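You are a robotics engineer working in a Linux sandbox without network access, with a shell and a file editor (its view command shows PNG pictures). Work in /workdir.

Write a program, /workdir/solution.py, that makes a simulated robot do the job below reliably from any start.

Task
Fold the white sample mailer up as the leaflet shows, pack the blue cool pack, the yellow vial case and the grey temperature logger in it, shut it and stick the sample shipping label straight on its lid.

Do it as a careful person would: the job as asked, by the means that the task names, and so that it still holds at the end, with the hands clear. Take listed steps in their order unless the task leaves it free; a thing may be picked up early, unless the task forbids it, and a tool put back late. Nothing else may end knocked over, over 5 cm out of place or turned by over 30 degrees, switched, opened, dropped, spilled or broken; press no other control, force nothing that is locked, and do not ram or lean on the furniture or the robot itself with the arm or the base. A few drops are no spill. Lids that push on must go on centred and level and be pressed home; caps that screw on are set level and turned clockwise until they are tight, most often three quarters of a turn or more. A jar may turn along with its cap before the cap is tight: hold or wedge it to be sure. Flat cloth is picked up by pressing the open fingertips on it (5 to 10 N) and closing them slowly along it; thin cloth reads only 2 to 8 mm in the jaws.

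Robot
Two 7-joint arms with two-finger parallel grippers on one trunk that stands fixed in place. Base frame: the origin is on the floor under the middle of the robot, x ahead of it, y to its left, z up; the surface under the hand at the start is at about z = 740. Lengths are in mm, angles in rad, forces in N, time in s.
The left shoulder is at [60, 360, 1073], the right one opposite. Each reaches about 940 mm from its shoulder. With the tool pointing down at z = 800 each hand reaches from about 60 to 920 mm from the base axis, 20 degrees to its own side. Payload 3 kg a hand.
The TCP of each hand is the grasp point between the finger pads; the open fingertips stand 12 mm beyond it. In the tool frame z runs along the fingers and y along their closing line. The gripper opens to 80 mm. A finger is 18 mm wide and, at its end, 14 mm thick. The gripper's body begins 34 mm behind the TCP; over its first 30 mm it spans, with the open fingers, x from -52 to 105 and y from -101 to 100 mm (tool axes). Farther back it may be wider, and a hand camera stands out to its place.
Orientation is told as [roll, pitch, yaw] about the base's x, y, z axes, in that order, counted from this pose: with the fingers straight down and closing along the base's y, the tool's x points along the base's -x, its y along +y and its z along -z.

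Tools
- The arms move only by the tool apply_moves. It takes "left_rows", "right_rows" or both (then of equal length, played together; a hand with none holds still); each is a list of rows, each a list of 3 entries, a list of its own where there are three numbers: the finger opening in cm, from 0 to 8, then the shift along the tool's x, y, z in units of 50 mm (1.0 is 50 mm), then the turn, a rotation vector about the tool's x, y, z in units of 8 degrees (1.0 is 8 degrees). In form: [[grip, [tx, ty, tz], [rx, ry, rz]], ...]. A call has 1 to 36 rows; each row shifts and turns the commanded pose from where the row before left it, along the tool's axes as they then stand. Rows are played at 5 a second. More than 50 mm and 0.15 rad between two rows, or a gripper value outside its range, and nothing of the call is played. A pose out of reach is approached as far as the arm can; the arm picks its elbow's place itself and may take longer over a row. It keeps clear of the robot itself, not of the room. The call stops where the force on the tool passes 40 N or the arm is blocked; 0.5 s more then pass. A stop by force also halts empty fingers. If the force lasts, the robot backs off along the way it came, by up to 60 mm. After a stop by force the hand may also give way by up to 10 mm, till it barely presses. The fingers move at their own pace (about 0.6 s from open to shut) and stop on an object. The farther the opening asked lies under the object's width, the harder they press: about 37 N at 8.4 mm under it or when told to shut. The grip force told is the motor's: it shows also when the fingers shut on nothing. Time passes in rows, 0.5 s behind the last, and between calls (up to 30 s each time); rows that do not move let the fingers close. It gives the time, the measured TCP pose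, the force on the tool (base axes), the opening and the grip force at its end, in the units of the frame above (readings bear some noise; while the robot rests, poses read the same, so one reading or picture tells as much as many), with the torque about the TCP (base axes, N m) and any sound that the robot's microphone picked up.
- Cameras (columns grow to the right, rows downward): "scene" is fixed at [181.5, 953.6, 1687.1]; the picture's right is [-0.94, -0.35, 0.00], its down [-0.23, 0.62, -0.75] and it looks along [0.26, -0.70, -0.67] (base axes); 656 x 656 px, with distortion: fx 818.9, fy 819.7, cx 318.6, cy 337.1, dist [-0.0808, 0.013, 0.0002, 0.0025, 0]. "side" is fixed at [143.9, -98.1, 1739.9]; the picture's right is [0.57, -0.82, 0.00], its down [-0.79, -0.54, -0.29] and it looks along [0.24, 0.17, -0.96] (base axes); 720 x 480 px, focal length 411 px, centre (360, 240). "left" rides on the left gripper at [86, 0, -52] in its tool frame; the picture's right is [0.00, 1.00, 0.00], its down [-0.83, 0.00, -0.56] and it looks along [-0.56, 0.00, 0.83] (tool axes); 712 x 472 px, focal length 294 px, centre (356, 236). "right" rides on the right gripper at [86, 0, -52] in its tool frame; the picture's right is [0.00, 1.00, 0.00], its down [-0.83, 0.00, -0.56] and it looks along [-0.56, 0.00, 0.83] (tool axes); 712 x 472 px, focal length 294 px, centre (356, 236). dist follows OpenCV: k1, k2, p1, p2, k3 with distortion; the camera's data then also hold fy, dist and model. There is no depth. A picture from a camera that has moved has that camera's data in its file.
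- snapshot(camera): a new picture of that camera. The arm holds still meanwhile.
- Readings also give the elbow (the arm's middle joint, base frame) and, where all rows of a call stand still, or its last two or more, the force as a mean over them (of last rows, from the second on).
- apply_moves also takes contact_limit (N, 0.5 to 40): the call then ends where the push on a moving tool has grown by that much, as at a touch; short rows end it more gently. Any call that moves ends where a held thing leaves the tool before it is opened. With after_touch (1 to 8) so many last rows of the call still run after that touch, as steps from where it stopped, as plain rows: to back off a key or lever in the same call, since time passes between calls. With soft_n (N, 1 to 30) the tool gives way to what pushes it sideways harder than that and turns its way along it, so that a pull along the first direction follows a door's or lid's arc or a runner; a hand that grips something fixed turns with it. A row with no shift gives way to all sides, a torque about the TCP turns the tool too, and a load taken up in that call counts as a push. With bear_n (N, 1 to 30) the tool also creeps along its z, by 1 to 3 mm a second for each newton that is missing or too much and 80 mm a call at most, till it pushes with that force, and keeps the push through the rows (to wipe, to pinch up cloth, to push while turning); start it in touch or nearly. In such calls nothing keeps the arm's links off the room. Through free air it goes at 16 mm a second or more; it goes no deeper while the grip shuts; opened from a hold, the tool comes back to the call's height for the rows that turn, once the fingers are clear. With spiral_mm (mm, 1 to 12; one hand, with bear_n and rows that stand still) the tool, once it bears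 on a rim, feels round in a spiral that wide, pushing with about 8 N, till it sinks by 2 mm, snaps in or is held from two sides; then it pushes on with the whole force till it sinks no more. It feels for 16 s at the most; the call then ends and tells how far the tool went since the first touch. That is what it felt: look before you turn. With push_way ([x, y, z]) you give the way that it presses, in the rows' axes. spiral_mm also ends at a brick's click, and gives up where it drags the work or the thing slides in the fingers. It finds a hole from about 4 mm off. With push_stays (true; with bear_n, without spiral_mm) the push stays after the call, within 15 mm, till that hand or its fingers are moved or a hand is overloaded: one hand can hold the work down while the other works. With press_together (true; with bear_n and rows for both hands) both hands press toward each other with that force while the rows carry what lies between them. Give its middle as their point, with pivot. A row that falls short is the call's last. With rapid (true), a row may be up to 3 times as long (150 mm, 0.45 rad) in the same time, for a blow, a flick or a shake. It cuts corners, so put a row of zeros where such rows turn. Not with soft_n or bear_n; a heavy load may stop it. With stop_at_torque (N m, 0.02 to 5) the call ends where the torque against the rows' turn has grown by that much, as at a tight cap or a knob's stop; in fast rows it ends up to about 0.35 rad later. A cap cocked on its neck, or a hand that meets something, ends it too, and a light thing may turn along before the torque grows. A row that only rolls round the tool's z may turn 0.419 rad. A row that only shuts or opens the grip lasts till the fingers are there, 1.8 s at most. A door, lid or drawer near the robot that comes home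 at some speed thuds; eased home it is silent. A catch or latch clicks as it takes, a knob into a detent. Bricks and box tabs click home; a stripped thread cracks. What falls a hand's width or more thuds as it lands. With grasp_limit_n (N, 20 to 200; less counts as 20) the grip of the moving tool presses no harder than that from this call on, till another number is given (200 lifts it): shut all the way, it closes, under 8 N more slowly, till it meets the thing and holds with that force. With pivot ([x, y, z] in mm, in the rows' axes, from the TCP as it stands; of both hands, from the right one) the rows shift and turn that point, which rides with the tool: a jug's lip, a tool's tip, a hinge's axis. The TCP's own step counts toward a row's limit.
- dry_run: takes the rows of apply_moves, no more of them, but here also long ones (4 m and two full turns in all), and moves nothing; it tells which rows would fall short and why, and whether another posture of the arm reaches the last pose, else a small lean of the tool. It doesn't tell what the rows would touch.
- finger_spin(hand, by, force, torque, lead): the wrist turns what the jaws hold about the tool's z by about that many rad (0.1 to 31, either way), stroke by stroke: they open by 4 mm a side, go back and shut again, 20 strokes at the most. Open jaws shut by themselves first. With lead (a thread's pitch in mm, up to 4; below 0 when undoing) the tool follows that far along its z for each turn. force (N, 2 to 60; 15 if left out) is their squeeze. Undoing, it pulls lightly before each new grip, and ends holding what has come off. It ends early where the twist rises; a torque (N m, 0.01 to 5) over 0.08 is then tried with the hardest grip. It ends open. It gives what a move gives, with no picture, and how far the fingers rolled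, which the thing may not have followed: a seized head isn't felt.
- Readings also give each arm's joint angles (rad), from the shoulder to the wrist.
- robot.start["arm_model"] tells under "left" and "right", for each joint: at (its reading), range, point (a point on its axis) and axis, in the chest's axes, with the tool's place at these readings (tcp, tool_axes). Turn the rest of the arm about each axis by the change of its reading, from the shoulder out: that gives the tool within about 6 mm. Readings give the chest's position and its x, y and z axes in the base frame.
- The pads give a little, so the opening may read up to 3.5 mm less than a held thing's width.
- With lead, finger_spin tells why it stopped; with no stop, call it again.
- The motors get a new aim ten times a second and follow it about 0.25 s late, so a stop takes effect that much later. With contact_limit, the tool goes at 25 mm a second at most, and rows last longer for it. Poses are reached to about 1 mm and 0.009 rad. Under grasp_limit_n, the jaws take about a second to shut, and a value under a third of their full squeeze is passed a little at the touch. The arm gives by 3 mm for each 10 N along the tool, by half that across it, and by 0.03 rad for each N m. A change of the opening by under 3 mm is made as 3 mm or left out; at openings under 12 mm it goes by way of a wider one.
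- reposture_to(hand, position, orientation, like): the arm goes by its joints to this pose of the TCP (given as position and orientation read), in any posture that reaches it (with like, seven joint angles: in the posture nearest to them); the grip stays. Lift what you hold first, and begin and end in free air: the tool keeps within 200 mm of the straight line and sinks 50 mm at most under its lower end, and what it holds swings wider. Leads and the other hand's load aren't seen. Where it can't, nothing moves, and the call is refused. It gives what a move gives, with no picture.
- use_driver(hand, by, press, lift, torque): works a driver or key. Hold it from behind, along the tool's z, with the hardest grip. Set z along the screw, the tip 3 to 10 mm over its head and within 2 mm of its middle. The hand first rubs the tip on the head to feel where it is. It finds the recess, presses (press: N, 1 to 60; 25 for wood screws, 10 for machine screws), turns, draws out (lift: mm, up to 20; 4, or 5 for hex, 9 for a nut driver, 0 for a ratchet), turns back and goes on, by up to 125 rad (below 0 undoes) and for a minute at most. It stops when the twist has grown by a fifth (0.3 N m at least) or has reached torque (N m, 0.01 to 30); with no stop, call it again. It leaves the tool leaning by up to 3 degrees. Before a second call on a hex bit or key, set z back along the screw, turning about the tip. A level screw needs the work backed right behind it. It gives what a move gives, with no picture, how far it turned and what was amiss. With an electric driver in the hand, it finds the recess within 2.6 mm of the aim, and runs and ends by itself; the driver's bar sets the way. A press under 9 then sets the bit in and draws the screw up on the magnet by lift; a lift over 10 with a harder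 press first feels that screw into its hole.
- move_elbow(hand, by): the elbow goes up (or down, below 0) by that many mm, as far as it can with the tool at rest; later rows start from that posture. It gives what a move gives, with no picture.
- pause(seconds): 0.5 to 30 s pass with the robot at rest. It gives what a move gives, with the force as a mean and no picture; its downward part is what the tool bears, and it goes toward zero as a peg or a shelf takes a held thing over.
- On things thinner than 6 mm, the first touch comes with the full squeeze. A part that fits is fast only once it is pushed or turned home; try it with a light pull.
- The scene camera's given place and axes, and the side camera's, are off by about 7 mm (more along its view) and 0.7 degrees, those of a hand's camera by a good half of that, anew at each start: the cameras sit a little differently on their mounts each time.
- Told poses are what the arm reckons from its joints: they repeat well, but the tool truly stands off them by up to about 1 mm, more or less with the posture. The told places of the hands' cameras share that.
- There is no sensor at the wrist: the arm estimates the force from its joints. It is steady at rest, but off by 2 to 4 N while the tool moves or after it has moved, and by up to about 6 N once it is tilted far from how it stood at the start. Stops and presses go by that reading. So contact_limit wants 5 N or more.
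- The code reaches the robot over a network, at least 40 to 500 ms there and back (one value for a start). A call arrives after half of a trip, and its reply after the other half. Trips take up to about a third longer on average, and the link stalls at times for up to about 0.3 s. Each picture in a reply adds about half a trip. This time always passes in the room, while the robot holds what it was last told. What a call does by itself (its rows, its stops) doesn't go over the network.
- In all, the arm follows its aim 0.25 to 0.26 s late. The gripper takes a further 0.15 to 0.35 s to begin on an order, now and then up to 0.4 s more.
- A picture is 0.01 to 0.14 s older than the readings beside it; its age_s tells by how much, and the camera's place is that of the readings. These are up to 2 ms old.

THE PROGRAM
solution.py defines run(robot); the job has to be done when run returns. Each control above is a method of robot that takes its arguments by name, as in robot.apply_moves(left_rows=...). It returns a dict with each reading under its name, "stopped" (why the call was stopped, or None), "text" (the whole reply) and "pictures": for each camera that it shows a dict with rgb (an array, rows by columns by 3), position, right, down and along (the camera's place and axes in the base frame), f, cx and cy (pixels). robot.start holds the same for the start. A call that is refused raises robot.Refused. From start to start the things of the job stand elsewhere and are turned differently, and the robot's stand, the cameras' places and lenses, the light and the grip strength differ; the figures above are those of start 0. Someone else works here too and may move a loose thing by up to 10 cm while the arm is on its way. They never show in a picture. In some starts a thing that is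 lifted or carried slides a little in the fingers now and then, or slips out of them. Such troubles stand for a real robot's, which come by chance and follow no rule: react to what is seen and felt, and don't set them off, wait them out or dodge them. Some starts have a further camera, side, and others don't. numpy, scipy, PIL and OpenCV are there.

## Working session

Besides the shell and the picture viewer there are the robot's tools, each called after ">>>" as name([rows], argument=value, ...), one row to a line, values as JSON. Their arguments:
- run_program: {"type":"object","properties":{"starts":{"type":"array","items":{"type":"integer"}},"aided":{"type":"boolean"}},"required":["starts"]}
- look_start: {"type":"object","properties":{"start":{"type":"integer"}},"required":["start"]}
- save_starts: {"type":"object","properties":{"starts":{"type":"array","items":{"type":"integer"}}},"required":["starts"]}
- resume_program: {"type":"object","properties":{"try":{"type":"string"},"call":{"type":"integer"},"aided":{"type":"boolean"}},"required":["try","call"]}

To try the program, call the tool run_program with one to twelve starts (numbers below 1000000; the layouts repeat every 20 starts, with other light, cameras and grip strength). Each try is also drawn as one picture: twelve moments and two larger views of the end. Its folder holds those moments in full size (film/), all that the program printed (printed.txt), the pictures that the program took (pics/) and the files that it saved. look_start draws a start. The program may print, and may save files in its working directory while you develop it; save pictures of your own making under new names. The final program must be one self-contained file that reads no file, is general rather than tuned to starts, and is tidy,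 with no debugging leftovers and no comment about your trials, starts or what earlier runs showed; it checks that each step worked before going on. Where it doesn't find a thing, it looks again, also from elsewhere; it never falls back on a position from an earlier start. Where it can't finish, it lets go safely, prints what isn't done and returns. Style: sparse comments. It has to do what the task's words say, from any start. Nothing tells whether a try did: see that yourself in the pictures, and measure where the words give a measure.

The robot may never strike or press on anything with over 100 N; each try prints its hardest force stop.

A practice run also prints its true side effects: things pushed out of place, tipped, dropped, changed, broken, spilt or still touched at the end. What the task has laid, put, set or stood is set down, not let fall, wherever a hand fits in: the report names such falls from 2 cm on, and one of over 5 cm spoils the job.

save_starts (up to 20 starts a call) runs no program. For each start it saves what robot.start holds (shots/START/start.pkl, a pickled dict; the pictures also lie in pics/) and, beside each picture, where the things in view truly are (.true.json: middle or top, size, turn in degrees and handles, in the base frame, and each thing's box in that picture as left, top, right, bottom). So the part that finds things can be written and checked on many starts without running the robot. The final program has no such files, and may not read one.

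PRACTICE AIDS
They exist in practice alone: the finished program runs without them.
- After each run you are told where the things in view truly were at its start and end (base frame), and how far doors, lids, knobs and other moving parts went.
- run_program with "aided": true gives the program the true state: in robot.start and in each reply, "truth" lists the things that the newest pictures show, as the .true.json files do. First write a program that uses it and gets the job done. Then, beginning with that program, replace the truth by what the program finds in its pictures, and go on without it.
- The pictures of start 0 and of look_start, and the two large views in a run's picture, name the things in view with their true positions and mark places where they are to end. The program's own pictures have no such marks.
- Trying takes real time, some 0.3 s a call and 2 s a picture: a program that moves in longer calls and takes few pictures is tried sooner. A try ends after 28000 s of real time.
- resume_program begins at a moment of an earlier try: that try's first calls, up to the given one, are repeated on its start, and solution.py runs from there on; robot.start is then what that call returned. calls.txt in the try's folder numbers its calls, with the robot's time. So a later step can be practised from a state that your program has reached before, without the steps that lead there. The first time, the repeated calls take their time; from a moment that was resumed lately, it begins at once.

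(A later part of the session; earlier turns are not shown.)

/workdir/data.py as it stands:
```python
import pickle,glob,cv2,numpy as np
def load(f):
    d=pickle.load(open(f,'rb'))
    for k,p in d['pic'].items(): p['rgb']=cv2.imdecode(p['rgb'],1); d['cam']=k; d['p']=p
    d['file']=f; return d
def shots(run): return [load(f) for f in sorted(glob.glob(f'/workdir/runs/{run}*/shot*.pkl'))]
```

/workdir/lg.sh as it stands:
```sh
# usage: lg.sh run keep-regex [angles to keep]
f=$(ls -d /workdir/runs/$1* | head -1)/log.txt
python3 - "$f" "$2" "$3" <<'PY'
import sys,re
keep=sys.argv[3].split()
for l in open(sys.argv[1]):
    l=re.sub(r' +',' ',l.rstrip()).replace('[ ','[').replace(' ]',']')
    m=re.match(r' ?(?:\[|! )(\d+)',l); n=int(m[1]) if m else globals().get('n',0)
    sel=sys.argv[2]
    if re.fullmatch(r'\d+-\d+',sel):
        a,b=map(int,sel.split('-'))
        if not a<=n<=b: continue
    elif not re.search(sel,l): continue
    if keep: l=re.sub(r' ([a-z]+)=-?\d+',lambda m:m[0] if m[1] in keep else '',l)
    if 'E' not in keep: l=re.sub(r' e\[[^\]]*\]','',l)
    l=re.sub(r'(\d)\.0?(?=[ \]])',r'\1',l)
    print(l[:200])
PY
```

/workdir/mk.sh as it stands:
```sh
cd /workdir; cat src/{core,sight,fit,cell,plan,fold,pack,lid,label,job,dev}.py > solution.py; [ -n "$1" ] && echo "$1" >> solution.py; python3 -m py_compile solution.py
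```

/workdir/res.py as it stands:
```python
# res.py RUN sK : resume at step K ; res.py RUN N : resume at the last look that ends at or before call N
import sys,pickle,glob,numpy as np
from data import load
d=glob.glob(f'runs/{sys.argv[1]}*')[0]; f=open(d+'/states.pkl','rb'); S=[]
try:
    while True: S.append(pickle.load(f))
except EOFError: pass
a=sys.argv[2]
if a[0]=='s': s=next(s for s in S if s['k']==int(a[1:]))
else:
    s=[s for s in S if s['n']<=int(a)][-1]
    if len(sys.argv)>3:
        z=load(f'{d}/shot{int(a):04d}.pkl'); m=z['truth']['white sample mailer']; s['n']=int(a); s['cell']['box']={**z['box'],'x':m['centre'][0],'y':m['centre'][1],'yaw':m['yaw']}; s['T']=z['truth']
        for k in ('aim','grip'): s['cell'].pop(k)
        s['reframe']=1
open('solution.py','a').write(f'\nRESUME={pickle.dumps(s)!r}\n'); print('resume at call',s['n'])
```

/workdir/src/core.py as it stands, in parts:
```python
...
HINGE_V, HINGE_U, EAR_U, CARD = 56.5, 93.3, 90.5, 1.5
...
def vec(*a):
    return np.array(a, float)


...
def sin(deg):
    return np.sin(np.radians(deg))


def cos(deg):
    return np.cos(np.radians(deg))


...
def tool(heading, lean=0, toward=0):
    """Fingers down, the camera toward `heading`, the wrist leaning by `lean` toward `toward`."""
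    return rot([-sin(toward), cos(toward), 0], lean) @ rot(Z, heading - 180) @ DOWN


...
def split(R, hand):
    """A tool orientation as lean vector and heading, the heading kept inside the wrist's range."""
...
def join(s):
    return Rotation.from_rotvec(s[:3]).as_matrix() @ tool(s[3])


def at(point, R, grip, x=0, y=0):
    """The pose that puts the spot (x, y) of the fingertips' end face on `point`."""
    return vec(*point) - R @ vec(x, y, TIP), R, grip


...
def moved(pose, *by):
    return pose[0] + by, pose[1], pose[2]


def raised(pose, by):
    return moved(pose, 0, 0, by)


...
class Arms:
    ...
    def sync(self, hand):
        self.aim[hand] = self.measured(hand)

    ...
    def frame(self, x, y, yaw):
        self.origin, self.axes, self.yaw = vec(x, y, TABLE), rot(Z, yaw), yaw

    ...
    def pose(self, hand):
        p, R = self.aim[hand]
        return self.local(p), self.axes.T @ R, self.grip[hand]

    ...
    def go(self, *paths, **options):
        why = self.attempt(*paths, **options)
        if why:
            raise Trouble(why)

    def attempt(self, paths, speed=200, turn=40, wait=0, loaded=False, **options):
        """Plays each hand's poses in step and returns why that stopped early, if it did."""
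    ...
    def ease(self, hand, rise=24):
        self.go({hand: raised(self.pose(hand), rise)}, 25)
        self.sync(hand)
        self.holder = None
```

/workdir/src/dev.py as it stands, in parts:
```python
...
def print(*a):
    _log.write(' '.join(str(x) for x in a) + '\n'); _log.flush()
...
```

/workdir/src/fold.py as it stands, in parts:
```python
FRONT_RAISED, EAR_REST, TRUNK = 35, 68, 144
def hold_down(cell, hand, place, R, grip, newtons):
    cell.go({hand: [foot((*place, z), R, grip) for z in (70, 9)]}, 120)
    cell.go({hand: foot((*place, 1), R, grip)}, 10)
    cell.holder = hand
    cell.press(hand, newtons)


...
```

>>> resume_program(try="068_start27", call=68, aided=true)

```text
start 27: the program ran to its end; ended at 142 s after 9 calls; force stops 1, the hardest at 40 N; side effects: wm box is still touched; picture: runs/069_start27/film.png
truly, at the start (base frame, mm): white sample mailer middle [423.0, -65.0, 741.0], turned -65.0 degrees; blue cool pack middle [331.0, 261.0, 748.0], turned 144.0 degrees; white sample mailer inside top [427.0, -63.0, 743.0], turned -65.0 degrees; yellow vial case middle [623.0, 226.0, 749.0], turned -119.0 degrees; grey temperature logger middle [459.0, -360.0, 748.0], turned 135.0 degrees; sample shipping label middle [585.0, -297.0, 815.0], turned -121.0 degrees; white sample mailer left lid wing middle [533.0, 102.0, 741.0], turned to 0.0 degrees (shut 90.0, open 0.0); white sample mailer left back ear middle [450.0, 75.0, 741.0], turned to 0.0 degrees (shut 90.0, open 0.0); white sample mailer tuck flap middle [649.0, 42.0, 741.0], turned to -0.0 degrees (shut 90.0, open 0.0); white sample mailer lid middle [576.0, 8.0, 741.0], turned to -0.0 degrees (shut 90.0, open 0.0); label feeder middle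 [622.0, -319.0, 777.0], turned -121.0 degrees; white sample mailer back wall middle [501.0, -28.0, 741.0], turned to -0.0 degrees (shut 90.0, open 0.0); mailer leaflet middle [794.0, -6.0, 873.0], turned -91.0 degrees; white sample mailer right inner wall middle [503.0, -233.0, 741.0], turned to 0.0 degrees (shut 90.0, open 0.0); white sample mailer left outer wall middle [371.0, 46.0, 741.0], turned to -0.0 degrees (shut 90.0, open 0.0); white sample mailer left wall top middle [357.0, 75.0, 741.0], turned to 0.0 degrees (shut 90.0, open 0.0)
truly, at the end (base frame, mm): white sample mailer middle [351.0, 40.0, 741.0], turned -89.0 degrees; blue cool pack middle [315.0, 340.0, 748.0], turned 144.0 degrees; white sample mailer inside top [355.0, 40.0, 743.0], turned -89.0 degrees; yellow vial case middle [616.0, 360.0, 749.0], turned -119.0 degrees; grey temperature logger middle [436.0, -341.0, 748.0], turned 135.0 degrees; sample shipping label middle [585.0, -297.0, 815.0], turned -121.0 degrees; white sample mailer front wall middle [265.0, 39.0, 742.0], turned to 1.4 degrees (shut 90.0, open 0.0); white sample mailer right front ear middle [268.0, -76.0, 742.0], turned to 0.0 degrees (shut 90.0, open 0.0); white sample mailer left outer wall middle [349.0, 163.0, 742.0], turned to 0.0 degrees (shut 90.0, open 0.0); white sample mailer back wall middle [436.0, 42.0, 741.0], turned to -0.0 degrees (shut 90.0, open 0.0); white sample mailer left front ear middle [265.0, 154.0, 742.0], turned to 0.0 degrees (shut 90.0, open 0.0); white sample mailer left wall top middle [348.0, 195.0, 742.0], turned to 0.0 degrees (shut 90.0, open 0.0); white sample mailer left back ear middle [433.0, 156.0, 742.0], turned to 0.0 degrees (shut 90.0, open 0.0); white sample mailer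 right outer wall middle [352.0, -82.0, 742.0], turned to 0.0 degrees (shut 90.0, open 0.0); white sample mailer left inner wall middle [348.0, 227.0, 742.0], turned to 0.0 degrees (shut 90.0, open 0.0); white sample mailer right wall top middle [353.0, -114.0, 742.0], turned to 0.0 degrees (shut 90.0, open 0.0)
truly, parts that move: white sample mailer left lid wing turns from 90 (shut) to 0 (open) degrees: 0 at the start, 0 to 0 on the way, 0 at the end; white sample mailer left back ear turns from 90 (shut) to 0 (open) degrees: 0 at the start, 0 to 0 on the way, 0 at the end; white sample mailer tuck flap turns from 90 (shut) to 0 (open) degrees: -0 at the start, -0 to -0 on the way, -0 at the end; white sample mailer lid turns from 90 (shut) to 0 (open) degrees: -0 at the start, -0 to -0 on the way, -0 at the end; white sample mailer back wall turns from 90 (shut) to 0 (open) degrees: -0 at the start, -0 to -0 on the way, -0 at the end; white sample mailer right inner wall turns from 90 (shut) to 0 (open) degrees: 0 at the start, 0 to 0 on the way, 0 at the end; white sample mailer left outer wall turns from 90 (shut) to 0 (open) degrees: -0 at the start, -0 to -0 on the way, 0 at the end; white sample mailer left wall top turns from 90 (shut) to 0 (open) degrees: 0 at the start, 0 to 0 on the way, 0 at the end
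```

```bash
cd /workdir; ./lg.sh 069 "69-120" "fw bw E" | sed 's/ [a-z_]*:[0-9]*\]/]/'
```

```text
[69] l[-171.5 30.8 183.7] e[-1.5 0.8 1.4] F[1 0 -1] g80 Jr4:0.04 r[200.1 -60.7 181.7] e[0.1 -0.7 -0.6] F[1 1 0] g0 | box [0.4 -1.5 2] y-0.3 t0
[70] r[43.2 -132.5 39.6] e[-0.8 0.4 0] F[1 0 2] g0 | box [0.4 -1.5 2] y-0.3 t0
[71] r[42.7 -118.6 -19.6] e[-1.3 -0.8 0.9] F[2 -1 1] g0 | box [0.4 0.5 2] y-0.3 t0
[72] Jl1:0.08 l[-26.1 -18.8 23.8] e[-1.1 0.2 -0.1] F[0 1 -1] g80 | box [0.4 0.5 2] y-0.3 t0
[73] l[-26.3 -17.9 17.9] e[-1.3 1.1 2] F[0 0 5] g80 | box [0.4 0.5 1] y-0.3 t0
[74] l[-26.3 -17.9 17.5] e[-1.3 1.1 6.6] F[-5 -3 19] g80 | box [0.4 0.5 1] y-0.3 t0
[75] l[-26.2 -17.8 17.5] e[-1.2 1.2 6.6] F[-5 -3 20] g80 r[43.3 -118.9 -11.4] e[-0.7 -1.1 1.1] F[0 -2 1] g0 | box [0.4 0.5 1] y-0.3 t0 fw=1
[76] l[-25.8 -17.3 17.7] e[-0.8 1.7 6.8] F[-4 -2 19] g80 r[43.7 -118.7 -8.2] e[-0.3 -1 0.3] F[0 -4 1] g0 | box [1.4 0.5 1] y0.7 t0 fw=3
 ! 77 stopped in row 1 (left hand): the force on the tool passed its limit at 40 N
[77] r[43.6 -117.9 -4.5] e[-0.4 -0.5 0.1] F[1 -1 2] g0 | box [1.4 3.5 2] y0.7 t0 fw=1
```

```bash
cd /workdir; cat > x1.py <<'E'
def truly(cell):
    m=cell.robot.T['white sample mailer']; cell.frame(m['centre'][0],m['centre'][1],m['yaw'])
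def fold_front(cell):
    def under(v, z):
        return at((44, v, z), tool(90, 15, -90), 0, x=9)
    def pushing(a):
        rim = vec(44, -HINGE_V - 57 * cos(a) - CARD * sin(a), CARD + 57 * sin(a) - CARD * cos(a))
        lean = min(np.interp(a, (75, 139), (42, 46)), np.degrees(np.arcsin(min(1, (cell.origin[0] + rim[1] - TRUNK) / 222))))
        slope, depth = max(a, 90 - lean), np.interp(a, (90, 139), (22, 14))
        return at(rim + depth * vec(0, cos(slope), -sin(slope)), tool(90, lean, -90), 0, x=9)
    cell.go({'right': at((200, -60, 170), tool(90), 0), 'left': at((-170, 30, 170), tool(90), 80)})
    cell.go({'right': [moved(under(-125, 50), 106, 0, 0), under(-121, 30)]}, 100)
    cell.go({'right': [under(-121, 10), under(-116, -14), under(-112, -27), raised(pushing(0), -8)]}, 100)
    hold_down(cell, 'left', (-25, -24), tool(90, 24, 90), 80, 12)
    for a in (0,2,4,5,6,7,8,9,10,12,14,16,20,24,28,34,40):
        if cell.attempt({'right': pushing(a)}, 5): break
    cell.robot.snapshot(camera='right'); cell.robot.snapshot(camera='scene')
    raise SystemExit
E
bash mk.sh "$(cat x1.py)"; python3 res.py 068_start27 68
```

```text
resume at call 68
```

>>> resume_program(try="068_start27", call=68, aided=true)

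```text
start 27: the program ran to its end; ended at 153 s after 22 calls; force stops 1, the hardest at 40 N; side effects: wm box is still touched; wm box front is still touched; picture: runs/070_start27/film.png
truly, at the start (base frame, mm): white sample mailer middle [423.0, -65.0, 741.0], turned -65.0 degrees; blue cool pack middle [331.0, 261.0, 748.0], turned 144.0 degrees; white sample mailer inside top [427.0, -63.0, 743.0], turned -65.0 degrees; yellow vial case middle [623.0, 226.0, 749.0], turned -119.0 degrees; grey temperature logger middle [459.0, -360.0, 748.0], turned 135.0 degrees; sample shipping label middle [585.0, -297.0, 815.0], turned -121.0 degrees; white sample mailer left lid wing middle [533.0, 102.0, 741.0], turned to 0.0 degrees (shut 90.0, open 0.0); white sample mailer left back ear middle [450.0, 75.0, 741.0], turned to 0.0 degrees (shut 90.0, open 0.0); white sample mailer tuck flap middle [649.0, 42.0, 741.0], turned to -0.0 degrees (shut 90.0, open 0.0); white sample mailer lid middle [576.0, 8.0, 741.0], turned to -0.0 degrees (shut 90.0, open 0.0); label feeder middle [622.0, -319.0, 777.0], turned -121.0 degrees; white sample mailer back wall middle [501.0, -28.0, 741.0], turned to -0.0 degrees (shut 90.0, open 0.0); mailer leaflet middle [794.0, -6.0, 873.0], turned -91.0 degrees; white sample mailer right inner wall middle [503.0, -233.0, 741.0], turned to 0.0 degrees (shut 90.0, open 0.0); white sample mailer left outer wall middle [371.0, 46.0, 741.0], turned to -0.0 degrees (shut 90.0, open 0.0); white sample mailer left wall top middle [357.0, 75.0, 741.0], turned to 0.0 degrees (shut 90.0, open 0.0)
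truly, at the end (base frame, mm): white sample mailer middle [352.0, 40.0, 742.0], turned -89.0 degrees; blue cool pack middle [315.0, 340.0, 748.0], turned 144.0 degrees; white sample mailer inside top [356.0, 40.0, 744.0], turned -89.0 degrees; yellow vial case middle [616.0, 360.0, 749.0], turned -119.0 degrees; grey temperature logger middle [436.0, -341.0, 748.0], turned 135.0 degrees; sample shipping label middle [585.0, -297.0, 815.0], turned -121.0 degrees; white sample mailer front wall middle [267.0, 38.0, 748.0], turned to 7.9 degrees (shut 90.0, open 0.0); white sample mailer right front ear middle [271.0, -77.0, 748.0], turned to 0.0 degrees (shut 90.0, open 0.0); white sample mailer left outer wall middle [349.0, 162.0, 743.0], turned to 0.2 degrees (shut 90.0, open 0.0); white sample mailer back wall middle [438.0, 42.0, 742.0], turned to 1.0 degrees (shut 90.0, open 0.0); white sample mailer left front ear middle [265.0, 153.0, 748.0], turned to 0.0 degrees (shut 90.0, open 0.0); white sample mailer left wall top middle [348.0, 195.0, 743.0], turned to 0.0 degrees (shut 90.0, open 0.0); white sample mailer left back ear middle [433.0, 157.0, 742.0], turned to 0.1 degrees (shut 90.0, open 0.0); white sample mailer right outer wall middle [355.0, -83.0, 742.0], turned to 0.0 degrees (shut 90.0, open 0.0); white sample mailer left inner wall middle [348.0, 227.0, 743.0], turned to 0.0 degrees (shut 90.0, open 0.0); white sample mailer right wall top middle [355.0, -115.0, 742.0], turned to 0.0 degrees (shut 90.0, open 0.0)
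truly, parts that move: white sample mailer left lid wing turns from 90 (shut) to 0 (open) degrees: 0 at the start, 0 to 0 on the way, 0 at the end; white sample mailer left back ear turns from 90 (shut) to 0 (open) degrees: 0 at the start, 0 to 0.1 on the way, 0.1 at the end; white sample mailer tuck flap turns from 90 (shut) to 0 (open) degrees: -0 at the start, -0 to -0 on the way, -0 at the end; white sample mailer lid turns from 90 (shut) to 0 (open) degrees: -0 at the start, -0 to -0 on the way, -0 at the end; white sample mailer back wall turns from 90 (shut) to 0 (open) degrees: -0 at the start, -0 to 1 on the way, 1 at the end; white sample mailer right inner wall turns from 90 (shut) to 0 (open) degrees: 0 at the start, 0 to 0 on the way, 0 at the end; white sample mailer left outer wall turns from 90 (shut) to 0 (open) degrees: -0 at the start, -0 to 0.2 on the way, 0.2 at the end; white sample mailer left wall top turns from 90 (shut) to 0 (open) degrees: 0 at the start, 0 to 0 on the way, 0 at the end
```

```bash
cd /workdir; ./lg.sh 070 "73-120" "fw bw E" | sed 's/ [a-z_]*:[0-9]*\]/]/'; python3 - <<'E'
from PIL import Image
import glob
fs=sorted(glob.glob('runs/070*/pics/*.png'))
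W=Image.new('RGB',(712*2,656))
for i,f in enumerate(fs[-2:]): W.paste(Image.open(f),((i%2)*712,0))
W.save('v/m.png')
E
```

```text
[73] l[-26.1 -17.9 17.7] e[-1.1 1.1 1.8] F[0 0 5] g80 | box [0.4 0.5 1] y-0.3 t0
[74] l[-25.8 -17.7 17.4] e[-0.8 1.3 4] F[-2 -2 12] g80 | box [1.4 0.5 1] y-0.3 t0
[75] l[-25.7 -17.5 17.5] e[-0.7 1.5 4.1] F[-2 -1 12] g80 r[43.3 -118.5 -11.7] e[-0.7 -0.7 0.8] F[1 -1 2] g0 | box [1.4 0.5 1] y-0.3 t0 fw=1
[76] l[-25.7 -17.1 17.5] e[-0.7 1.9 4.1] F[-2 -1 12] g80 r[43.3 -118.2 -10.1] e[-0.7 -0.4 0.4] F[1 -3 2] g0 | box [1.4 0.5 1] y0.7 t0 fw=2
[77] l[-25.7 -17.1 17.4] e[-0.7 1.9 4] F[-2 -1 12] g80 r[43.3 -118.4 -8.7] e[-0.7 -0.7 -0.2] F[1 -2 1] g0 | box [1.4 0.5 1] y0.7 t0 fw=2
[78] l[-25.7 -17 17.5] e[-0.7 2 4.1] F[-1 0 10] g80 r[43.1 -118.5 -6.8] e[-0.9 -0.8 0.7] F[1 -3 1] g0 | box [1.4 1.5 1] y0.7 t0 fw=4
[79] l[-25.7 -17 17.5] e[-0.7 2 4.1] F[-1 0 11] g80 r[43.1 -118.5 -6.7] e[-0.9 -0.9 -0.1] F[2 -3 1] g0 | box [1.4 1.5 1] y0.7 t0 fw=4
[80] l[-25.7 -16.6 17.5] e[-0.7 2.4 4.1] F[-1 0 11] g80 r[43.5 -117.8 -5.3] e[-0.5 -0.3 0.3] F[1 -3 1] g0 | box [1.4 1.5 1] y0.7 t0 fw=5
[81] l[-25.7 -16.6 17.5] e[-0.7 2.4 4.1] F[-1 0 11] g80 r[43.5 -118.1 -4.5] e[-0.5 -0.7 0.1] F[0 -1 2] g0 | box [1.4 1.5 1] y0.7 t0 fw=5
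[82] l[-25.7 -16.6 17.5] e[-0.7 2.4 4.1] F[-1 0 11] g80 r[43.4 -118.1 -3.8] e[-0.6 -0.8 -0.2] F[2 -2 1] g0 | box [1.4 1.5 1] y0.7 t0 fw=6
[83] l[-25.5 -16.1 17.4] e[-0.5 2.9 4] F[-1 1 12] g80 r[43.4 -117.7 -2.6] e[-0.6 -0.6 0] F[1 -3 0] g0 | box [1.4 2.5 1] y0.7 t0 fw=6
[84] l[-25.5 -16.1 17.4] e[-0.5 2.9 4] F[-1 1 11] g80 r[43.1 -117.7 -1] e[-0.9 -0.9 -0.3] F[0 -3 0] g0 | box [1.4 2.5 1] y0.7 t0 fw=6
[85] l[-25.5 -16 17.4] e[-0.5 3 4] F[-1 1 11] g80 r[43.3 -117.4 1.2] e[-0.7 -1 -0.1] F[1 -3 0] g0 | box [1.4 2.5 1] y0.7 t0 fw=9
[86] l[-25.4 -16 17.4] e[-0.4 3 4] F[0 2 10] g80 r[43.2 -117 2.7] e[-0.8 -1.1 -0.5] F[1 -4 -1] g0 | box [1.4 2.5 1] y0.7 t0 fw=10
[87] l[-25.4 -15.9 17.4] e[-0.4 3.1 4] F[-1 2 11] g80 r[43 -116 7.1] e[-1 -1.3 0.1] F[2 -4 -1] g0 | box [1.4 2.5 1] y0.7 t0 fw=14
 ! 88 stopped in row 3 (left hand): the force on the tool passed its limit at 40 N
[88] r[43.9 -116 6.6] e[-0.1 -2.8 -4.1] F[1 -1 0] g0 | box [1.4 4.5 2] y0.7 t1 fw=8
```

View /workdir/v/m.png

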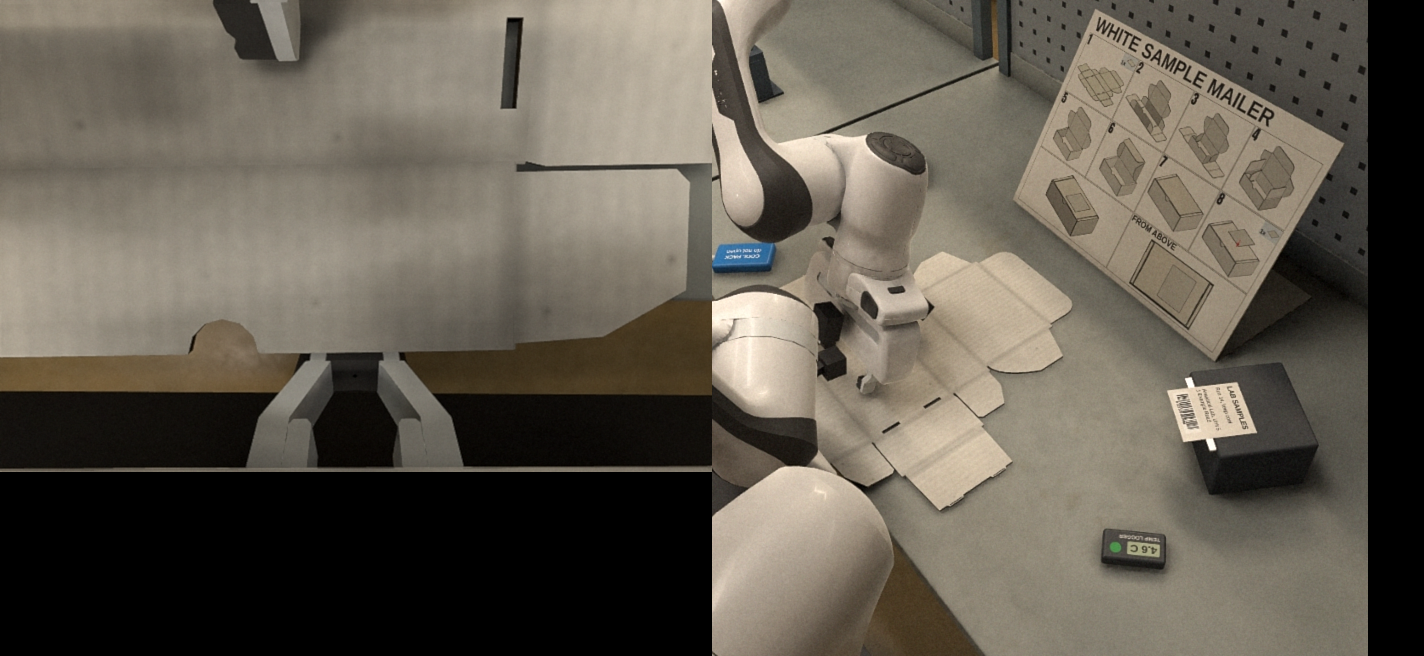

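```bash
cd /workdir; cat > x1.py <<'E'
def truly(cell):
    m=cell.robot.T['white sample mailer']; cell.frame(m['centre'][0],m['centre'][1],m['yaw'])
def Q(cell,h='left'): print('   q',' '.join(f'{a:.3f}' for a in cell.read[h+'_joint angles']), cell.read[h+'_elbow'], cell.read[h+'_force'])
def fold_front(cell):
    def under(v, z):
        return at((44, v, z), tool(90, 15, -90), 0, x=9)
    def pushing(a):
        rim = vec(44, -HINGE_V - 57 * cos(a) - CARD * sin(a), CARD + 57 * sin(a) - CARD * cos(a))
        lean = min(np.interp(a, (75, 139), (42, 46)), np.degrees(np.arcsin(min(1, (cell.origin[0] + rim[1] - TRUNK) / 222))))
        slope, depth = max(a, 90 - lean), np.interp(a, (90, 139), (22, 14))
        return at(rim + depth * vec(0, cos(slope), -sin(slope)), tool(90, lean, -90), 0, x=9)
    cell.go({'right': at((200, -60, 170), tool(90), 0), 'left': at((-170, 30, 170), tool(90), 80)})
    cell.go({'right': [moved(under(-125, 50), 106, 0, 0), under(-121, 30)]}, 100)
    cell.go({'right': [under(-121, 10), under(-116, -14), under(-112, -27), raised(pushing(0), -8)]}, 100)
    for name,place,R,grip,bear in (('same',(-25,-24),tool(90,24,90),80,0),('back',(-25,10),tool(90,24,90),80,0),('bear',(-25,-24),tool(90,24,90),80,1),('upright',(-25,20),tool(90,3,90),80,0)):
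        print('variant',name); truly(cell)
        cell.go({'right':raised(pushing(0),-10)},20)
        if bear: hold_down(cell, 'left', place, R, grip, 5); cell.bear('left',14)
        else: hold_down(cell, 'left', place, R, grip, 14)
        Q(cell)
        for a in (8,16,24,32):
            why=cell.attempt({'right': pushing(a)}, 15); Q(cell)
            if why: break
        cell.attempt({'right':raised(pushing(0),-10)},20); cell.sync('left'); cell.ease('left')
    raise SystemExit
E
bash mk.sh "$(cat x1.py)"; python3 res.py 068_start27 68
```

```text
resume at call 68
```

>>> resume_program(try="068_start27", call=68, aided=true)

```text
start 27: the program ran to its end; ended at 545 s after 295 calls; force stops 17, the hardest at 60 N; side effects: none; picture: runs/071_start27/film.png
truly, at the start (base frame, mm): white sample mailer middle [423.0, -65.0, 741.0], turned -65.0 degrees; blue cool pack middle [331.0, 261.0, 748.0], turned 144.0 degrees; white sample mailer inside top [427.0, -63.0, 743.0], turned -65.0 degrees; yellow vial case middle [623.0, 226.0, 749.0], turned -119.0 degrees; grey temperature logger middle [459.0, -360.0, 748.0], turned 135.0 degrees; sample shipping label middle [585.0, -297.0, 815.0], turned -121.0 degrees; white sample mailer left lid wing middle [533.0, 102.0, 741.0], turned to 0.0 degrees (shut 90.0, open 0.0); white sample mailer left back ear middle [450.0, 75.0, 741.0], turned to 0.0 degrees (shut 90.0, open 0.0); white sample mailer tuck flap middle [649.0, 42.0, 741.0], turned to -0.0 degrees (shut 90.0, open 0.0); white sample mailer lid middle [576.0, 8.0, 741.0], turned to -0.0 degrees (shut 90.0, open 0.0); label feeder middle [622.0, -319.0, 777.0], turned -121.0 degrees; white sample mailer back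 wall middle [501.0, -28.0, 741.0], turned to -0.0 degrees (shut 90.0, open 0.0); mailer leaflet middle [794.0, -6.0, 873.0], turned -91.0 degrees; white sample mailer right inner wall middle [503.0, -233.0, 741.0], turned to 0.0 degrees (shut 90.0, open 0.0); white sample mailer left outer wall middle [371.0, 46.0, 741.0], turned to -0.0 degrees (shut 90.0, open 0.0); white sample mailer left wall top middle [357.0, 75.0, 741.0], turned to 0.0 degrees (shut 90.0, open 0.0)
truly, at the end (base frame, mm): white sample mailer middle [359.0, 41.0, 742.0], turned -86.0 degrees; blue cool pack middle [315.0, 340.0, 748.0], turned 144.0 degrees; white sample mailer inside top [363.0, 41.0, 743.0], turned -86.0 degrees; yellow vial case middle [616.0, 360.0, 749.0], turned -119.0 degrees; grey temperature logger middle [436.0, -341.0, 748.0], turned 135.0 degrees; sample shipping label middle [585.0, -297.0, 815.0], turned -121.0 degrees; white sample mailer right wall top middle [371.0, -114.0, 742.0], turned to 0.0 degrees (shut 90.0, open 0.0); white sample mailer right outer wall middle [368.0, -82.0, 742.0], turned to 0.0 degrees (shut 90.0, open 0.0); white sample mailer left back ear middle [434.0, 161.0, 742.0], turned to 0.0 degrees (shut 90.0, open 0.0); white sample mailer right inner wall middle [373.0, -146.0, 742.0], turned to -0.0 degrees (shut 90.0, open 0.0); white sample mailer right back ear middle [452.0, -67.0, 742.0], turned to 0.0 degrees (shut 90.0, open 0.0); white sample mailer left outer wall middle [349.0, 163.0, 742.0], turned to 0.0 degrees (shut 90.0, open 0.0); white sample mailer left wall top middle [347.0, 195.0, 742.0], turned to 0.0 degrees (shut 90.0, open 0.0); white sample mailer left inner wall middle [345.0, 227.0, 742.0], turned to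 0.0 degrees (shut 90.0, open 0.0); white sample mailer right front ear middle [284.0, -80.0, 748.0], turned to -0.3 degrees (shut 90.0, open 0.0); white sample mailer left lid wing middle [521.0, 157.0, 742.0], turned to 0.1 degrees (shut 90.0, open 0.0)
truly, parts that move: white sample mailer left lid wing turns from 90 (shut) to 0 (open) degrees: 0 at the start, 0 to 0.1 on the way, 0.1 at the end; white sample mailer left back ear turns from 90 (shut) to 0 (open) degrees: 0 at the start, 0 to 0.1 on the way, 0 at the end; white sample mailer tuck flap turns from 90 (shut) to 0 (open) degrees: -0 at the start, -0 to -0 on the way, -0 at the end; white sample mailer lid turns from 90 (shut) to 0 (open) degrees: -0 at the start, -0 to 0.3 on the way, 0.2 at the end; white sample mailer back wall turns from 90 (shut) to 0 (open) degrees: -0 at the start, -0 to 1.5 on the way, -0 at the end; white sample mailer right inner wall turns from 90 (shut) to 0 (open) degrees: 0 at the start, 0 to 0 on the way, -0 at the end; white sample mailer left outer wall turns from 90 (shut) to 0 (open) degrees: -0 at the start, -0 to 0.2 on the way, 0 at the end; white sample mailer left wall top turns from 90 (shut) to 0 (open) degrees: 0 at the start, 0 to 0 on the way, 0 at the end
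GIVEUP folding the front wall folding the front wall failed 4 times
```

```bash
cd /workdir; ./lg.sh 071 "71-130" "fw bw" | grep -v "hold_down\|ease" | sed 's/ [a-z_]*:[0-9]*\]/]/; s/ g[0-9]*//g'
```

```text
[71] r[42.9 -117.9 -20.3] F[2 -1 1] | box [0.4 -1.5 2] y-0.3 t0
variant same
[72] r[43 -116.7 -20.2] F[2 -1 1] | box [0 0 2] y0 t0
[75] l[-26 -17.8 17.7] F[-3 -3 13] | box [1 1 1] y0 t0
 q 2.684 -0.873 -2.145 2.431 -0.792 0.761 -1.923 [333.9, 416.9, 1242.1] [-2.7, 2.8, 12.9]
[76] l[-25.9 -16.5 17.6] F[-1 0 12] r[43.4 -116.8 -2.5] F[5 -3 -1] | box [1 2 1] y1 t0 fw=8
 q 2.684 -0.873 -2.145 2.429 -0.794 0.759 -1.920 [333.9, 416.9, 1242.1] [-0.4, 1.3, 12.2]
 ! 77 stopped in row 2 (left hand): the force on the tool passed its limit at 40 N
[77] r[43.5 -116.2 -1.2] F[3 -2 1] | box [1 4 2] y1 t1 fw=4
 q 2.683 -0.871 -2.142 2.429 -0.792 0.761 -1.920 [332.9, 418.1, 1242.8] [0.8, -0.7, 1.4]
 ! 78 right hand OOR: row 6 (row 6: the arm would meet the robot's body; short by 4 mm and 0 rad)
[78] r[43.4 -118 -17.3] F[1 -1 3] | box [1 4 2] y1 t0 fw=1
variant back
[80] r[44.3 -117 -22.3] F[1 1 1] | box [0 0 2] y0 t0 fw=1
[83] l[-24.5 15.5 17.6] F[-4 -4 17] | box [0 0 1] y0 t0 fw=1
[84] l[-24.5 15.5 17.7] F[-4 -3 14] | box [0 0 1] y0 t0 fw=1
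 q 2.684 -0.909 -2.150 2.337 -0.771 0.822 -1.963 [339.0, 420.0, 1232] [-3.2, 3.5, 14.2]
[85] l[-24.3 16.2 17.7] F[-2 -1 13] r[44.4 -117.5 -4.8] F[2 -2 -1] | box [0 1 1] y0 t0 fw=7
 q 2.684 -0.908 -2.150 2.337 -0.773 0.819 -1.962 [339.0, 420.0, 1232] [-1.5, 2.4, 13.3]
[86] l[-24.1 17.2 17.8] F[-1 1 12] r[44.8 -115.9 2.8] F[2 -2 -2] | box [1 2 2] y0 t0 fw=12
 q 2.686 -0.908 -2.150 2.335 -0.771 0.819 -1.960 [339.0, 420.0, 1232] [1.2, 0.6, 12.3]
[87] l[-24.1 17.9 18.5] F[-1 2 14] r[44.3 -113.9 10.5] F[2 -5 -3] | box [1.1 3 3] y0 t1 bw=2 fw=17
 q 2.684 -0.906 -2.149 2.335 -0.771 0.819 -1.960 [339.0, 420.0, 1232] [2.4, 1.4, 14]
[88] l[-24.1 18.2 18.2] F[-1 3 12] r[44.1 -110.3 17.3] F[0 -3 -3] | box [1.1 3 3] y0 t1 bw=1 fw=26
 q 2.684 -0.906 -2.149 2.335 -0.771 0.819 -1.960 [339.0, 420.0, 1232] [3.2, 0.9, 11.9]
 ! 89 stopped in row 7 (right hand): the force on the tool passed its limit at 42 N
[89] r[44.5 -113 7.9] F[0 -1 -2] | box [0.1 6 2] y1 t1 fw=12
[90] l[-24.7 18 17.5] F[1 7 13] | box [0.1 6 1] y1 t0 fw=14
variant bear
 ! 92 stopped in row 4 (right hand): the force on the tool passed its limit at 45 N
[92] r[43.3 -120.9 7.7] F[-1 -4 7] | box [-0.9 2 2] y0 t0 fw=9
folding the front wall: stopped in row 4 (right hand): the force on the tool passed its limit at 45 N (the readings are from after the stop); the commanded pose is now the measured one
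[93] l[-24.1 7.7 44.4] F[0 0 -1] | box [-0.9 2 2] y0 t0 fw=9
[94] l[-23.9 7.9 64.2] F[0 0 -2] | box [-0.9 2 2] y0 t0 fw=9
[95] l[-24 7.7 85] F[0 -1 -2] | box [-0.9 2 2] y0 t0 fw=9
[96] l[-25.1 -3.8 70.8] F[0 0 -1] | box [-0.9 2 2] y0 t0 fw=9
[97] l[-25.5 -14.9 55.7] F[0 0 0] | box [-0.9 2 2] y0 t0 fw=9
[98] l[-26.1 -29.4 44.7] F[-1 0 0] | box [-0.9 2 2] y0 t0 fw=9
[99] l[-26.3 -29.8 64.9] F[0 0 -1] | box [-0.9 2 2] y0 t0 fw=9
[100] l[-25.9 -29.1 84.7] F[-1 1 -1] | box [-0.9 2 2] y0 t0 fw=9
[101] l[-43.9 -22 97] F[0 -1 0] | box [-0.9 2 2] y0 t0 fw=9
[102] l[-61.3 -15.4 109.2] F[0 0 -2] | box [-0.9 2 2] y0 t0 fw=9
[103] l[-80.1 -8.7 121.3] F[0 1 -1] | box [-0.9 2 2] y0 t0 fw=9
[104] l[-98 -1.8 133.1] F[0 1 0] | box [-0.9 2 1] y0 t0 fw=9
[105] l[-115.8 5.4 145.5] F[0 0 -1] | box [-0.9 2 1] y0 t0 fw=9
[106] l[-115.8 5.1 200.4] F[0 0 -1] | box [-0.9 2 1] y0 t0 fw=9
 ! 107 stopped in row 1 (right hand): the force on the tool passed its limit at 45 N
[107] r[42.7 -121.5 7.7] F[0 -2 1] | box [-0.9 2 2] y0 t0 fw=9
[108] r[43.1 -121 7.8] F[1 -2 0] | box [-0.9 2 2] y0 t0 fw=9
[109] r[42.8 -148.2 61.1] F[1 -1 0] | box [-0.9 2 2] y0 t0 fw=9
[110] r[43.4 -147 199.9] F[0 1 1] | box [-0.9 2 2] y0 t0 fw=9
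[111] l[-138.4 -20.8 211.9] F[0 -1 -1] r[139.3 -19.2 210.2] F[1 -1 0] | box [-0.9 -66 2] y1.7 t0
[112] r[331.7 -27.8 330.6] F[-1 0 -2] | box [-0.9 -66 2] y1.7 t0 fw=9
[113] | box [-0.9 -66 2] y1.7 t0 fw=9
[114] r[139.1 -21.4 211.8] F[2 0 -2] | box [-0.9 -66 2] y1.7 t0
 = 0.89 [360.3 42.3 -87.8] err [0.2 -1.3] -0.2
[117] l[-160.2 72.3 125.5] F[0 0 0] r[160.7 -72 125.7] F[0 1 -1] | box [0.2 -1.3 2] y-0.2 t0 fw=9
[120] l[-161.1 71.5 21.3] F[1 1 -1] r[160.6 -71.3 20.8] F[0 2 0] | box [0.2 -1.3 2] y-0.2 t0 fw=9
[121] l[-161.1 71.4 15.4] F[-1 1 5] r[160 -70.8 15.6] F[2 1 6] | box [0.2 -1.3 2] y-0.2 t0 fw=9
[122] l[-155.6 67.2 15.4] F[-3 6 6] r[155.1 -65 15.8] F[3 -2 8] | box [0.3 -0.3 2] y-0.2 t0
[123] l[-153 54 15.2] F[-6 -3 8] r[153.5 -83.7 15.7] F[0 8 5] | box [-0.3 -14.3 2] y-1.2 t0
[124] l[-160.1 70.3 15.2] F[0 1 0] r[159.5 -70 15.8] F[-1 1 1] | box [-1 2 2] y1 t0
[125] l[-160.6 70.5 165.6] F[0 -1 -2] r[159.8 -69.4 165.5] F[0 0 0] | box [-1 2 2] y1 t0
[126] l[-138.7 -21.7 211.3] F[0 0 -1] r[138.9 -20.4 211.6] F[3 -1 1] | box [-1 -78 2] y1 t0
[127] r[329 -29 332.9] F[1 -2 1] | box [-1 -78 2] y1 t0 fw=9
[128] | box [-1 -78 2] y1 t0 fw=9
[129] r[138.8 -20.2 212.7] F[2 1 0] | box [-1 -78 2] y1 t0
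 = 0.87 [348.1 41.6 -89.5] err [0.6 -1.1] 0.5
```

```bash
cd /workdir; python3 - <<'E'
import re
L=open('runs/071_start27/log.txt').read().split('\n'); prev=''
for i,l in enumerate(L):
    if l.startswith('variant'): print(l)
    if l.startswith('[') and 'fold_front' in l and ' l[' in l and ' r[' in l: prev=l
    if l.startswith('  !') and 'force' in l:
        c=lambda s:re.sub(r' +',' ',re.sub(r' e\[[^\]]*\]| g\d+|t=\d+ \w+:\d+','',s))[:150]
        print('  ',l[4:50],l[-8:]); 
        if 'left hand' in l: print('      ',c(prev),'\n      ',c(L[i+1]))
E
grep -l "fold_front" runs/0[56]*/log.txt | while read f; do echo $f $(grep -c "front wall: stopped" $f) $(grep -m1 SURVEY $f | cut -c1-14); done
```

```text
variant same
   77 stopped in row 2 (left hand): the force on  at 40 N 
       [76 ] l[-25.9 -16.5 17.6] F[-1 0 12] r[ 43.4 -116.8 -2.5] F[ 5 -3 -1] | box [1. 2. 1.] y1.0 t0 fw=8 
       [77 ] r[ 43.5 -116.2 -1.2] F[ 3 -2 1] | box [1. 4. 2.] y1.0 t1 fw=4
variant back
   89 stopped in row 7 (right hand): the force on at 42 N 
variant bear
   92 stopped in row 4 (right hand): the force on at 45 N 
   107 stopped in row 1 (right hand): the force o at 45 N 
variant same
   142 stopped in row 3 (left hand): the force on at 40 N 
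       [141 ] l[-24.8 -17.6 17.5] F[-1 1 14] r[ 43.1 -112.4 10.3] F[ 1 -1 -1] | box [0. 1. 1.] y0.0 t0 fw=24 
       [142 ] r[ 43.8 -109.8 14.9] F[ 3 -1 0] | box [0.1 4. 3. ] y1.0 t1 bw=1 fw=22
variant back
   151 stopped in row 3 (left hand): the force on at 40 N 
       [150 ] l[-24.4 15.7 17.5] F[-4 -3 16] r[ 43.2 -118.3 4.6] F[ 3 -9 -8] | box [ 1. -0. 1.] y0.0 t0 fw=14 
       [151 ] r[ 43.3 -114.9 11.2] F[ 1 -1 -3] | box [1.1 3. 3. ] y1.0 t2 bw=2 fw=14
   152 stopped in row 5 (right hand): the force o at 51 N 
variant bear
   154 stopped in row 5 (right hand): the force o at 51 N 
   169 stopped in row 2 (right hand): the force o at 55 N 
variant same
   205 stopped in row 3 (left hand): the force on at 40 N 
       [204 ] l[-24.1 -17.7 17.6] F[-1 1 12] r[ 44.4 -114.7 9.7] F[ 0 -4 -2] | box [1. 2. 1.] y0.0 t0 fw=20 
       [205 ] r[ 45. -113.3 13.3] F[ 1 -3 -2] | box [0. 4. 2.] y1.0 t1 bw=1 fw=18
variant back
   214 stopped in row 3 (left hand): the force on at 40 N 
       [213 ] l[-24.8 14.9 17.7] F[-4 -1 13] r[ 43.9 -117. -4.2] F[0 1 1] | box [1. 1. 1.] y0.0 t0 fw=11 
       [214 ] r[ 43.9 -116.4 0.4] F[3 1 2] | box [1. 2. 2.] y1.0 t0 fw=11
variant bear
   224 stopped in row 3 (left hand): the force on at 40 N 
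       [223 ] l[-24.2 -18.1 17.5] F[-2 -1 14] r[ 43.7 -114.7 12.1] F[ 3 -3 -1] | box [0.1 2. 1. ] y0.0 t0 fw=22 
       [224 ] r[ 44.3 -113.3 14.5] F[ 1 -1 -2] | box [0.1 3. 3. ] y0.0 t1 bw=1 fw=20
   226 stopped in row 6 (right hand): the force o at 47 N 
variant upright
   229 stopped in row 4 (right hand): the force o at 44 N 
variant same
variant back
variant bear
   327 stopped in row 5 (left hand): the force on at 40 N 
       [326 ] l[-24.5 -16.5 17.5] F[-2 3 14] r[ 42.2 -109.8 21.4] F[ 1 -5 -1] | box [0.2 3. 1. ] y1.0 t0 fw=30 
       [327 ] r[ 42.3 -112.9 12.2] F[ 0 -1 0] | box [-0.7 6. 2. ] y1.0 t0 fw=16
variant upright
   330 stopped in row 5 (right hand): the force o at 48 N 
   350 stopped in row 2 (right hand): the force o at 60 N 
runs/052_start3/log.txt 0
runs/053_start3/log.txt 0
runs/055_start0/log.txt 0 SURVEY 301.548
runs/055_start11/log.txt 4 SURVEY 350.791
runs/055_start3/log.txt 0 SURVEY 449.871
runs/056_start11/log.txt 0
runs/057_start11/log.txt 0
runs/058_start0/log.txt 0 SURVEY 301.552
runs/058_start11/log.txt 0 SURVEY 350.769
runs/058_start12/log.txt 0 SURVEY 250.975
runs/058_start3/log.txt 3 SURVEY 449.923
runs/058_start4/log.txt 0 SURVEY 400.892
runs/058_start7/log.txt 0 SURVEY 252.385
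runs/059_start3/log.txt 0
runs/061_start1/log.txt 0 SURVEY 450.289
runs/061_start11/log.txt 0 SURVEY 350.561
runs/061_start4/log.txt 0 SURVEY 400.889
runs/061_start7/log.txt 4 SURVEY 251.841
runs/068_start22/log.txt 1 SURVEY 349.855
runs/068_start27/log.txt 4 SURVEY 251.995
runs/068_start28/log.txt 0 SURVEY 400.164
runs/068_start32/log.txt 0 SURVEY 252.004
runs/069_start27/log.txt 0
```

```bash
cd /workdir; cat > x1.py <<'E'
def fold_front(cell):
  try:
    cell.go({'right': at((200, -60, 170), tool(90), 0), 'left': at((-170, 30, 170), tool(90), 80)})
    for name,R in (('lean+',tool(90,24,90)),('upright',tool(90,0,90))):
        print('variant',name)
        hold_down(cell, 'left', (-25,-10), R, 80, 14); p=cell.pose('left')
        for dv in (4,8,4,0,-4,0):
            if cell.attempt({'left': moved(p,0,dv,0)}, 5): break
        cell.sync('left'); cell.ease('left')
  except Trouble as e: print(e)
  raise SystemExit
E
bash mk.sh "$(cat x1.py)"; python3 res.py 068_start27 68
```

```text
resume at call 68
```

>>> resume_program(try="068_start27", call=68, aided=true)

```text
start 27: the program ran to its end; ended at 146 s after 12 calls; force stops 2, the hardest at 40 N; side effects: none; picture: runs/072_start27/film.png
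truly, at the start (base frame, mm): white sample mailer middle [423.0, -65.0, 741.0], turned -65.0 degrees; blue cool pack middle [331.0, 261.0, 748.0], turned 144.0 degrees; white sample mailer inside top [427.0, -63.0, 743.0], turned -65.0 degrees; yellow vial case middle [623.0, 226.0, 749.0], turned -119.0 degrees; grey temperature logger middle [459.0, -360.0, 748.0], turned 135.0 degrees; sample shipping label middle [585.0, -297.0, 815.0], turned -121.0 degrees; white sample mailer left lid wing middle [533.0, 102.0, 741.0], turned to 0.0 degrees (shut 90.0, open 0.0); white sample mailer left back ear middle [450.0, 75.0, 741.0], turned to 0.0 degrees (shut 90.0, open 0.0); white sample mailer tuck flap middle [649.0, 42.0, 741.0], turned to -0.0 degrees (shut 90.0, open 0.0); white sample mailer lid middle [576.0, 8.0, 741.0], turned to -0.0 degrees (shut 90.0, open 0.0); label feeder middle [622.0, -319.0, 777.0], turned -121.0 degrees; white sample mailer back wall middle [501.0, -28.0, 741.0], turned to -0.0 degrees (shut 90.0, open 0.0); mailer leaflet middle [794.0, -6.0, 873.0], turned -91.0 degrees; white sample mailer right inner wall middle [503.0, -233.0, 741.0], turned to 0.0 degrees (shut 90.0, open 0.0); white sample mailer left outer wall middle [371.0, 46.0, 741.0], turned to -0.0 degrees (shut 90.0, open 0.0); white sample mailer left wall top middle [357.0, 75.0, 741.0], turned to 0.0 degrees (shut 90.0, open 0.0)
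truly, at the end (base frame, mm): white sample mailer middle [353.0, 40.0, 742.0], turned -90.0 degrees; white sample mailer inside top [357.0, 40.0, 743.0], turned -90.0 degrees; yellow vial case middle [616.0, 360.0, 749.0], turned -119.0 degrees; grey temperature logger middle [436.0, -341.0, 748.0], turned 135.0 degrees; sample shipping label middle [585.0, -297.0, 815.0], turned -121.0 degrees; white sample mailer front wall middle [268.0, 39.0, 742.0], turned to 0.0 degrees (shut 90.0, open 0.0); white sample mailer left outer wall middle [352.0, 162.0, 742.0], turned to 0.0 degrees (shut 90.0, open 0.0); white sample mailer back wall middle [439.0, 40.0, 742.0], turned to -0.0 degrees (shut 90.0, open 0.0); white sample mailer left front ear middle [268.0, 154.0, 742.0], turned to 0.0 degrees (shut 90.0, open 0.0); white sample mailer left wall top middle [352.0, 195.0, 742.0], turned to 0.0 degrees (shut 90.0, open 0.0); white sample mailer left back ear middle [437.0, 155.0, 742.0], turned to 0.0 degrees (shut 90.0, open 0.0); white sample mailer right outer wall middle [354.0, -83.0, 742.0], turned to 0.0 degrees (shut 90.0, open 0.0); white sample mailer right front ear middle [269.0, -75.0, 742.0], turned to 0.0 degrees (shut 90.0, open 0.0); white sample mailer left inner wall middle [352.0, 226.0, 742.0], turned to 0.0 degrees (shut 90.0, open 0.0); white sample mailer right back ear middle [438.0, -75.0, 742.0], turned to 0.0 degrees (shut 90.0, open 0.0); white sample mailer right wall top middle [354.0, -115.0, 742.0], turned to 0.0 degrees (shut 90.0, open 0.0)
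truly, parts that move: white sample mailer left lid wing turns from 90 (shut) to 0 (open) degrees: 0 at the start, 0 to 0 on the way, 0 at the end; white sample mailer left back ear turns from 90 (shut) to 0 (open) degrees: 0 at the start, 0 to 0 on the way, 0 at the end; white sample mailer tuck flap turns from 90 (shut) to 0 (open) degrees: -0 at the start, -0 to -0 on the way, -0 at the end; white sample mailer lid turns from 90 (shut) to 0 (open) degrees: -0 at the start, -0 to -0 on the way, -0 at the end; white sample mailer back wall turns from 90 (shut) to 0 (open) degrees: -0 at the start, -0 to -0 on the way, -0 at the end; white sample mailer right inner wall turns from 90 (shut) to 0 (open) degrees: 0 at the start, 0 to 0 on the way, 0 at the end; white sample mailer left outer wall turns from 90 (shut) to 0 (open) degrees: -0 at the start, -0 to -0 on the way, 0 at the end; white sample mailer left wall top turns from 90 (shut) to 0 (open) degrees: 0 at the start, 0 to 0 on the way, 0 at the end
```

```bash
cd /workdir; ./lg.sh 072 "70-130" "fw bw E" | grep -v "hold_down\|ease" | sed 's/ [a-z_]*:[0-9]*\]/]/; s/ g[0-9]*//g'; ./lg.sh 068_start28 "57-64" "fw E"
```

```text
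[72] l[-26.4 -3.2 17.7] e[-1.4 1.8 5.1] F[-3 -2 13] | box [0.4 -0.5 1] y-0.3 t0
[73] l[-26 -0.6 17.7] e[-1 0.4 5.1] F[-1 -3 13] | box [1.4 1.5 1] y-0.3 t0
 ! 74 stopped in row 4 (left hand): the force on the tool passed its limit at 40 N
[74] l[-26.2 1.9 17.9] e[-1.2 -1.1 5.3] F[0 1 -1] | box [1.4 3.5 1] y-0.3 t0
variant upright
[78] l[-24.2 -10.3 15.2] e[0.8 -0.3 5.1] F[-3 -1 15] | box [1.4 3.5 1] y-0.3 t0
 ! 79 stopped in row 4 (left hand): the force on the tool passed its limit at 40 N
[79] l[-24.3 -9 15.4] e[0.7 -3 5.3] F[1 0 -1] | box [1.5 5.5 2] y-0.3 t0
[57 slide_blank:872] l[-160.7 -71.6 125.1] e[0.3 -0.1 -0.3] F[1 0 0] g0 r[160.2 71.3 126.1] e[-0.7 -0.1 0.7] F[-1 0 1] g0 | box [-0 1.6 1] y-0.7 t0
[60 slide_blank:875] l[-160.8 -71.9 20.8] e[0.1 -0.5 -0.6] F[0 1 -1] g0 r[160.8 72.3 21.1] e[-0.1 0.8 -0.3] F[0 2 1] g0 | box [-0 1.6 1] y-0.7 t0
[61 slide_blank:876] l[-160.6 -70.6 14.8] e[0.4 0.8 1.9] F[-1 -1 7] g0 r[160.9 72.1 14.9] e[-0.1 0.6 2] F[1 0 2] g0 | box [-0 1.6 1] y-0.7 t0
[62 slide_blank:877] l[-156.4 -66.1 15.1] e[-1.4 -0.7 1.2] F[-4 -4 6] g0 r[155 65.9 14.9] e[0 0.4 1] F[1 3 3] g0 | box [-0 1.6 1] y-0.7 t0
 ! 63 stopped in row 14 (right hand): the force on the tool passed its limit at 40 N
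[63 slide_blank:879] l[-159.7 -147.6 15.4] e[-39.6 52.9 1.5] F[0 0 1] g0 r[144 -1.2 14.9] e[40 -51.6 1] F[2 1 0] g0 | box [-8.3 -72.1 2] y2.3 t0
[64 slide_blank:883] l[-160.2 -147.4 165.2] e[-0.5 0.2 -0.2] F[1 -1 -1] g0 r[144 -1.5 165.2] e[0 -0.3 0.3] F[0 2 1] g0 | box [-8.7 -71.2 2] y2.3 t0
```

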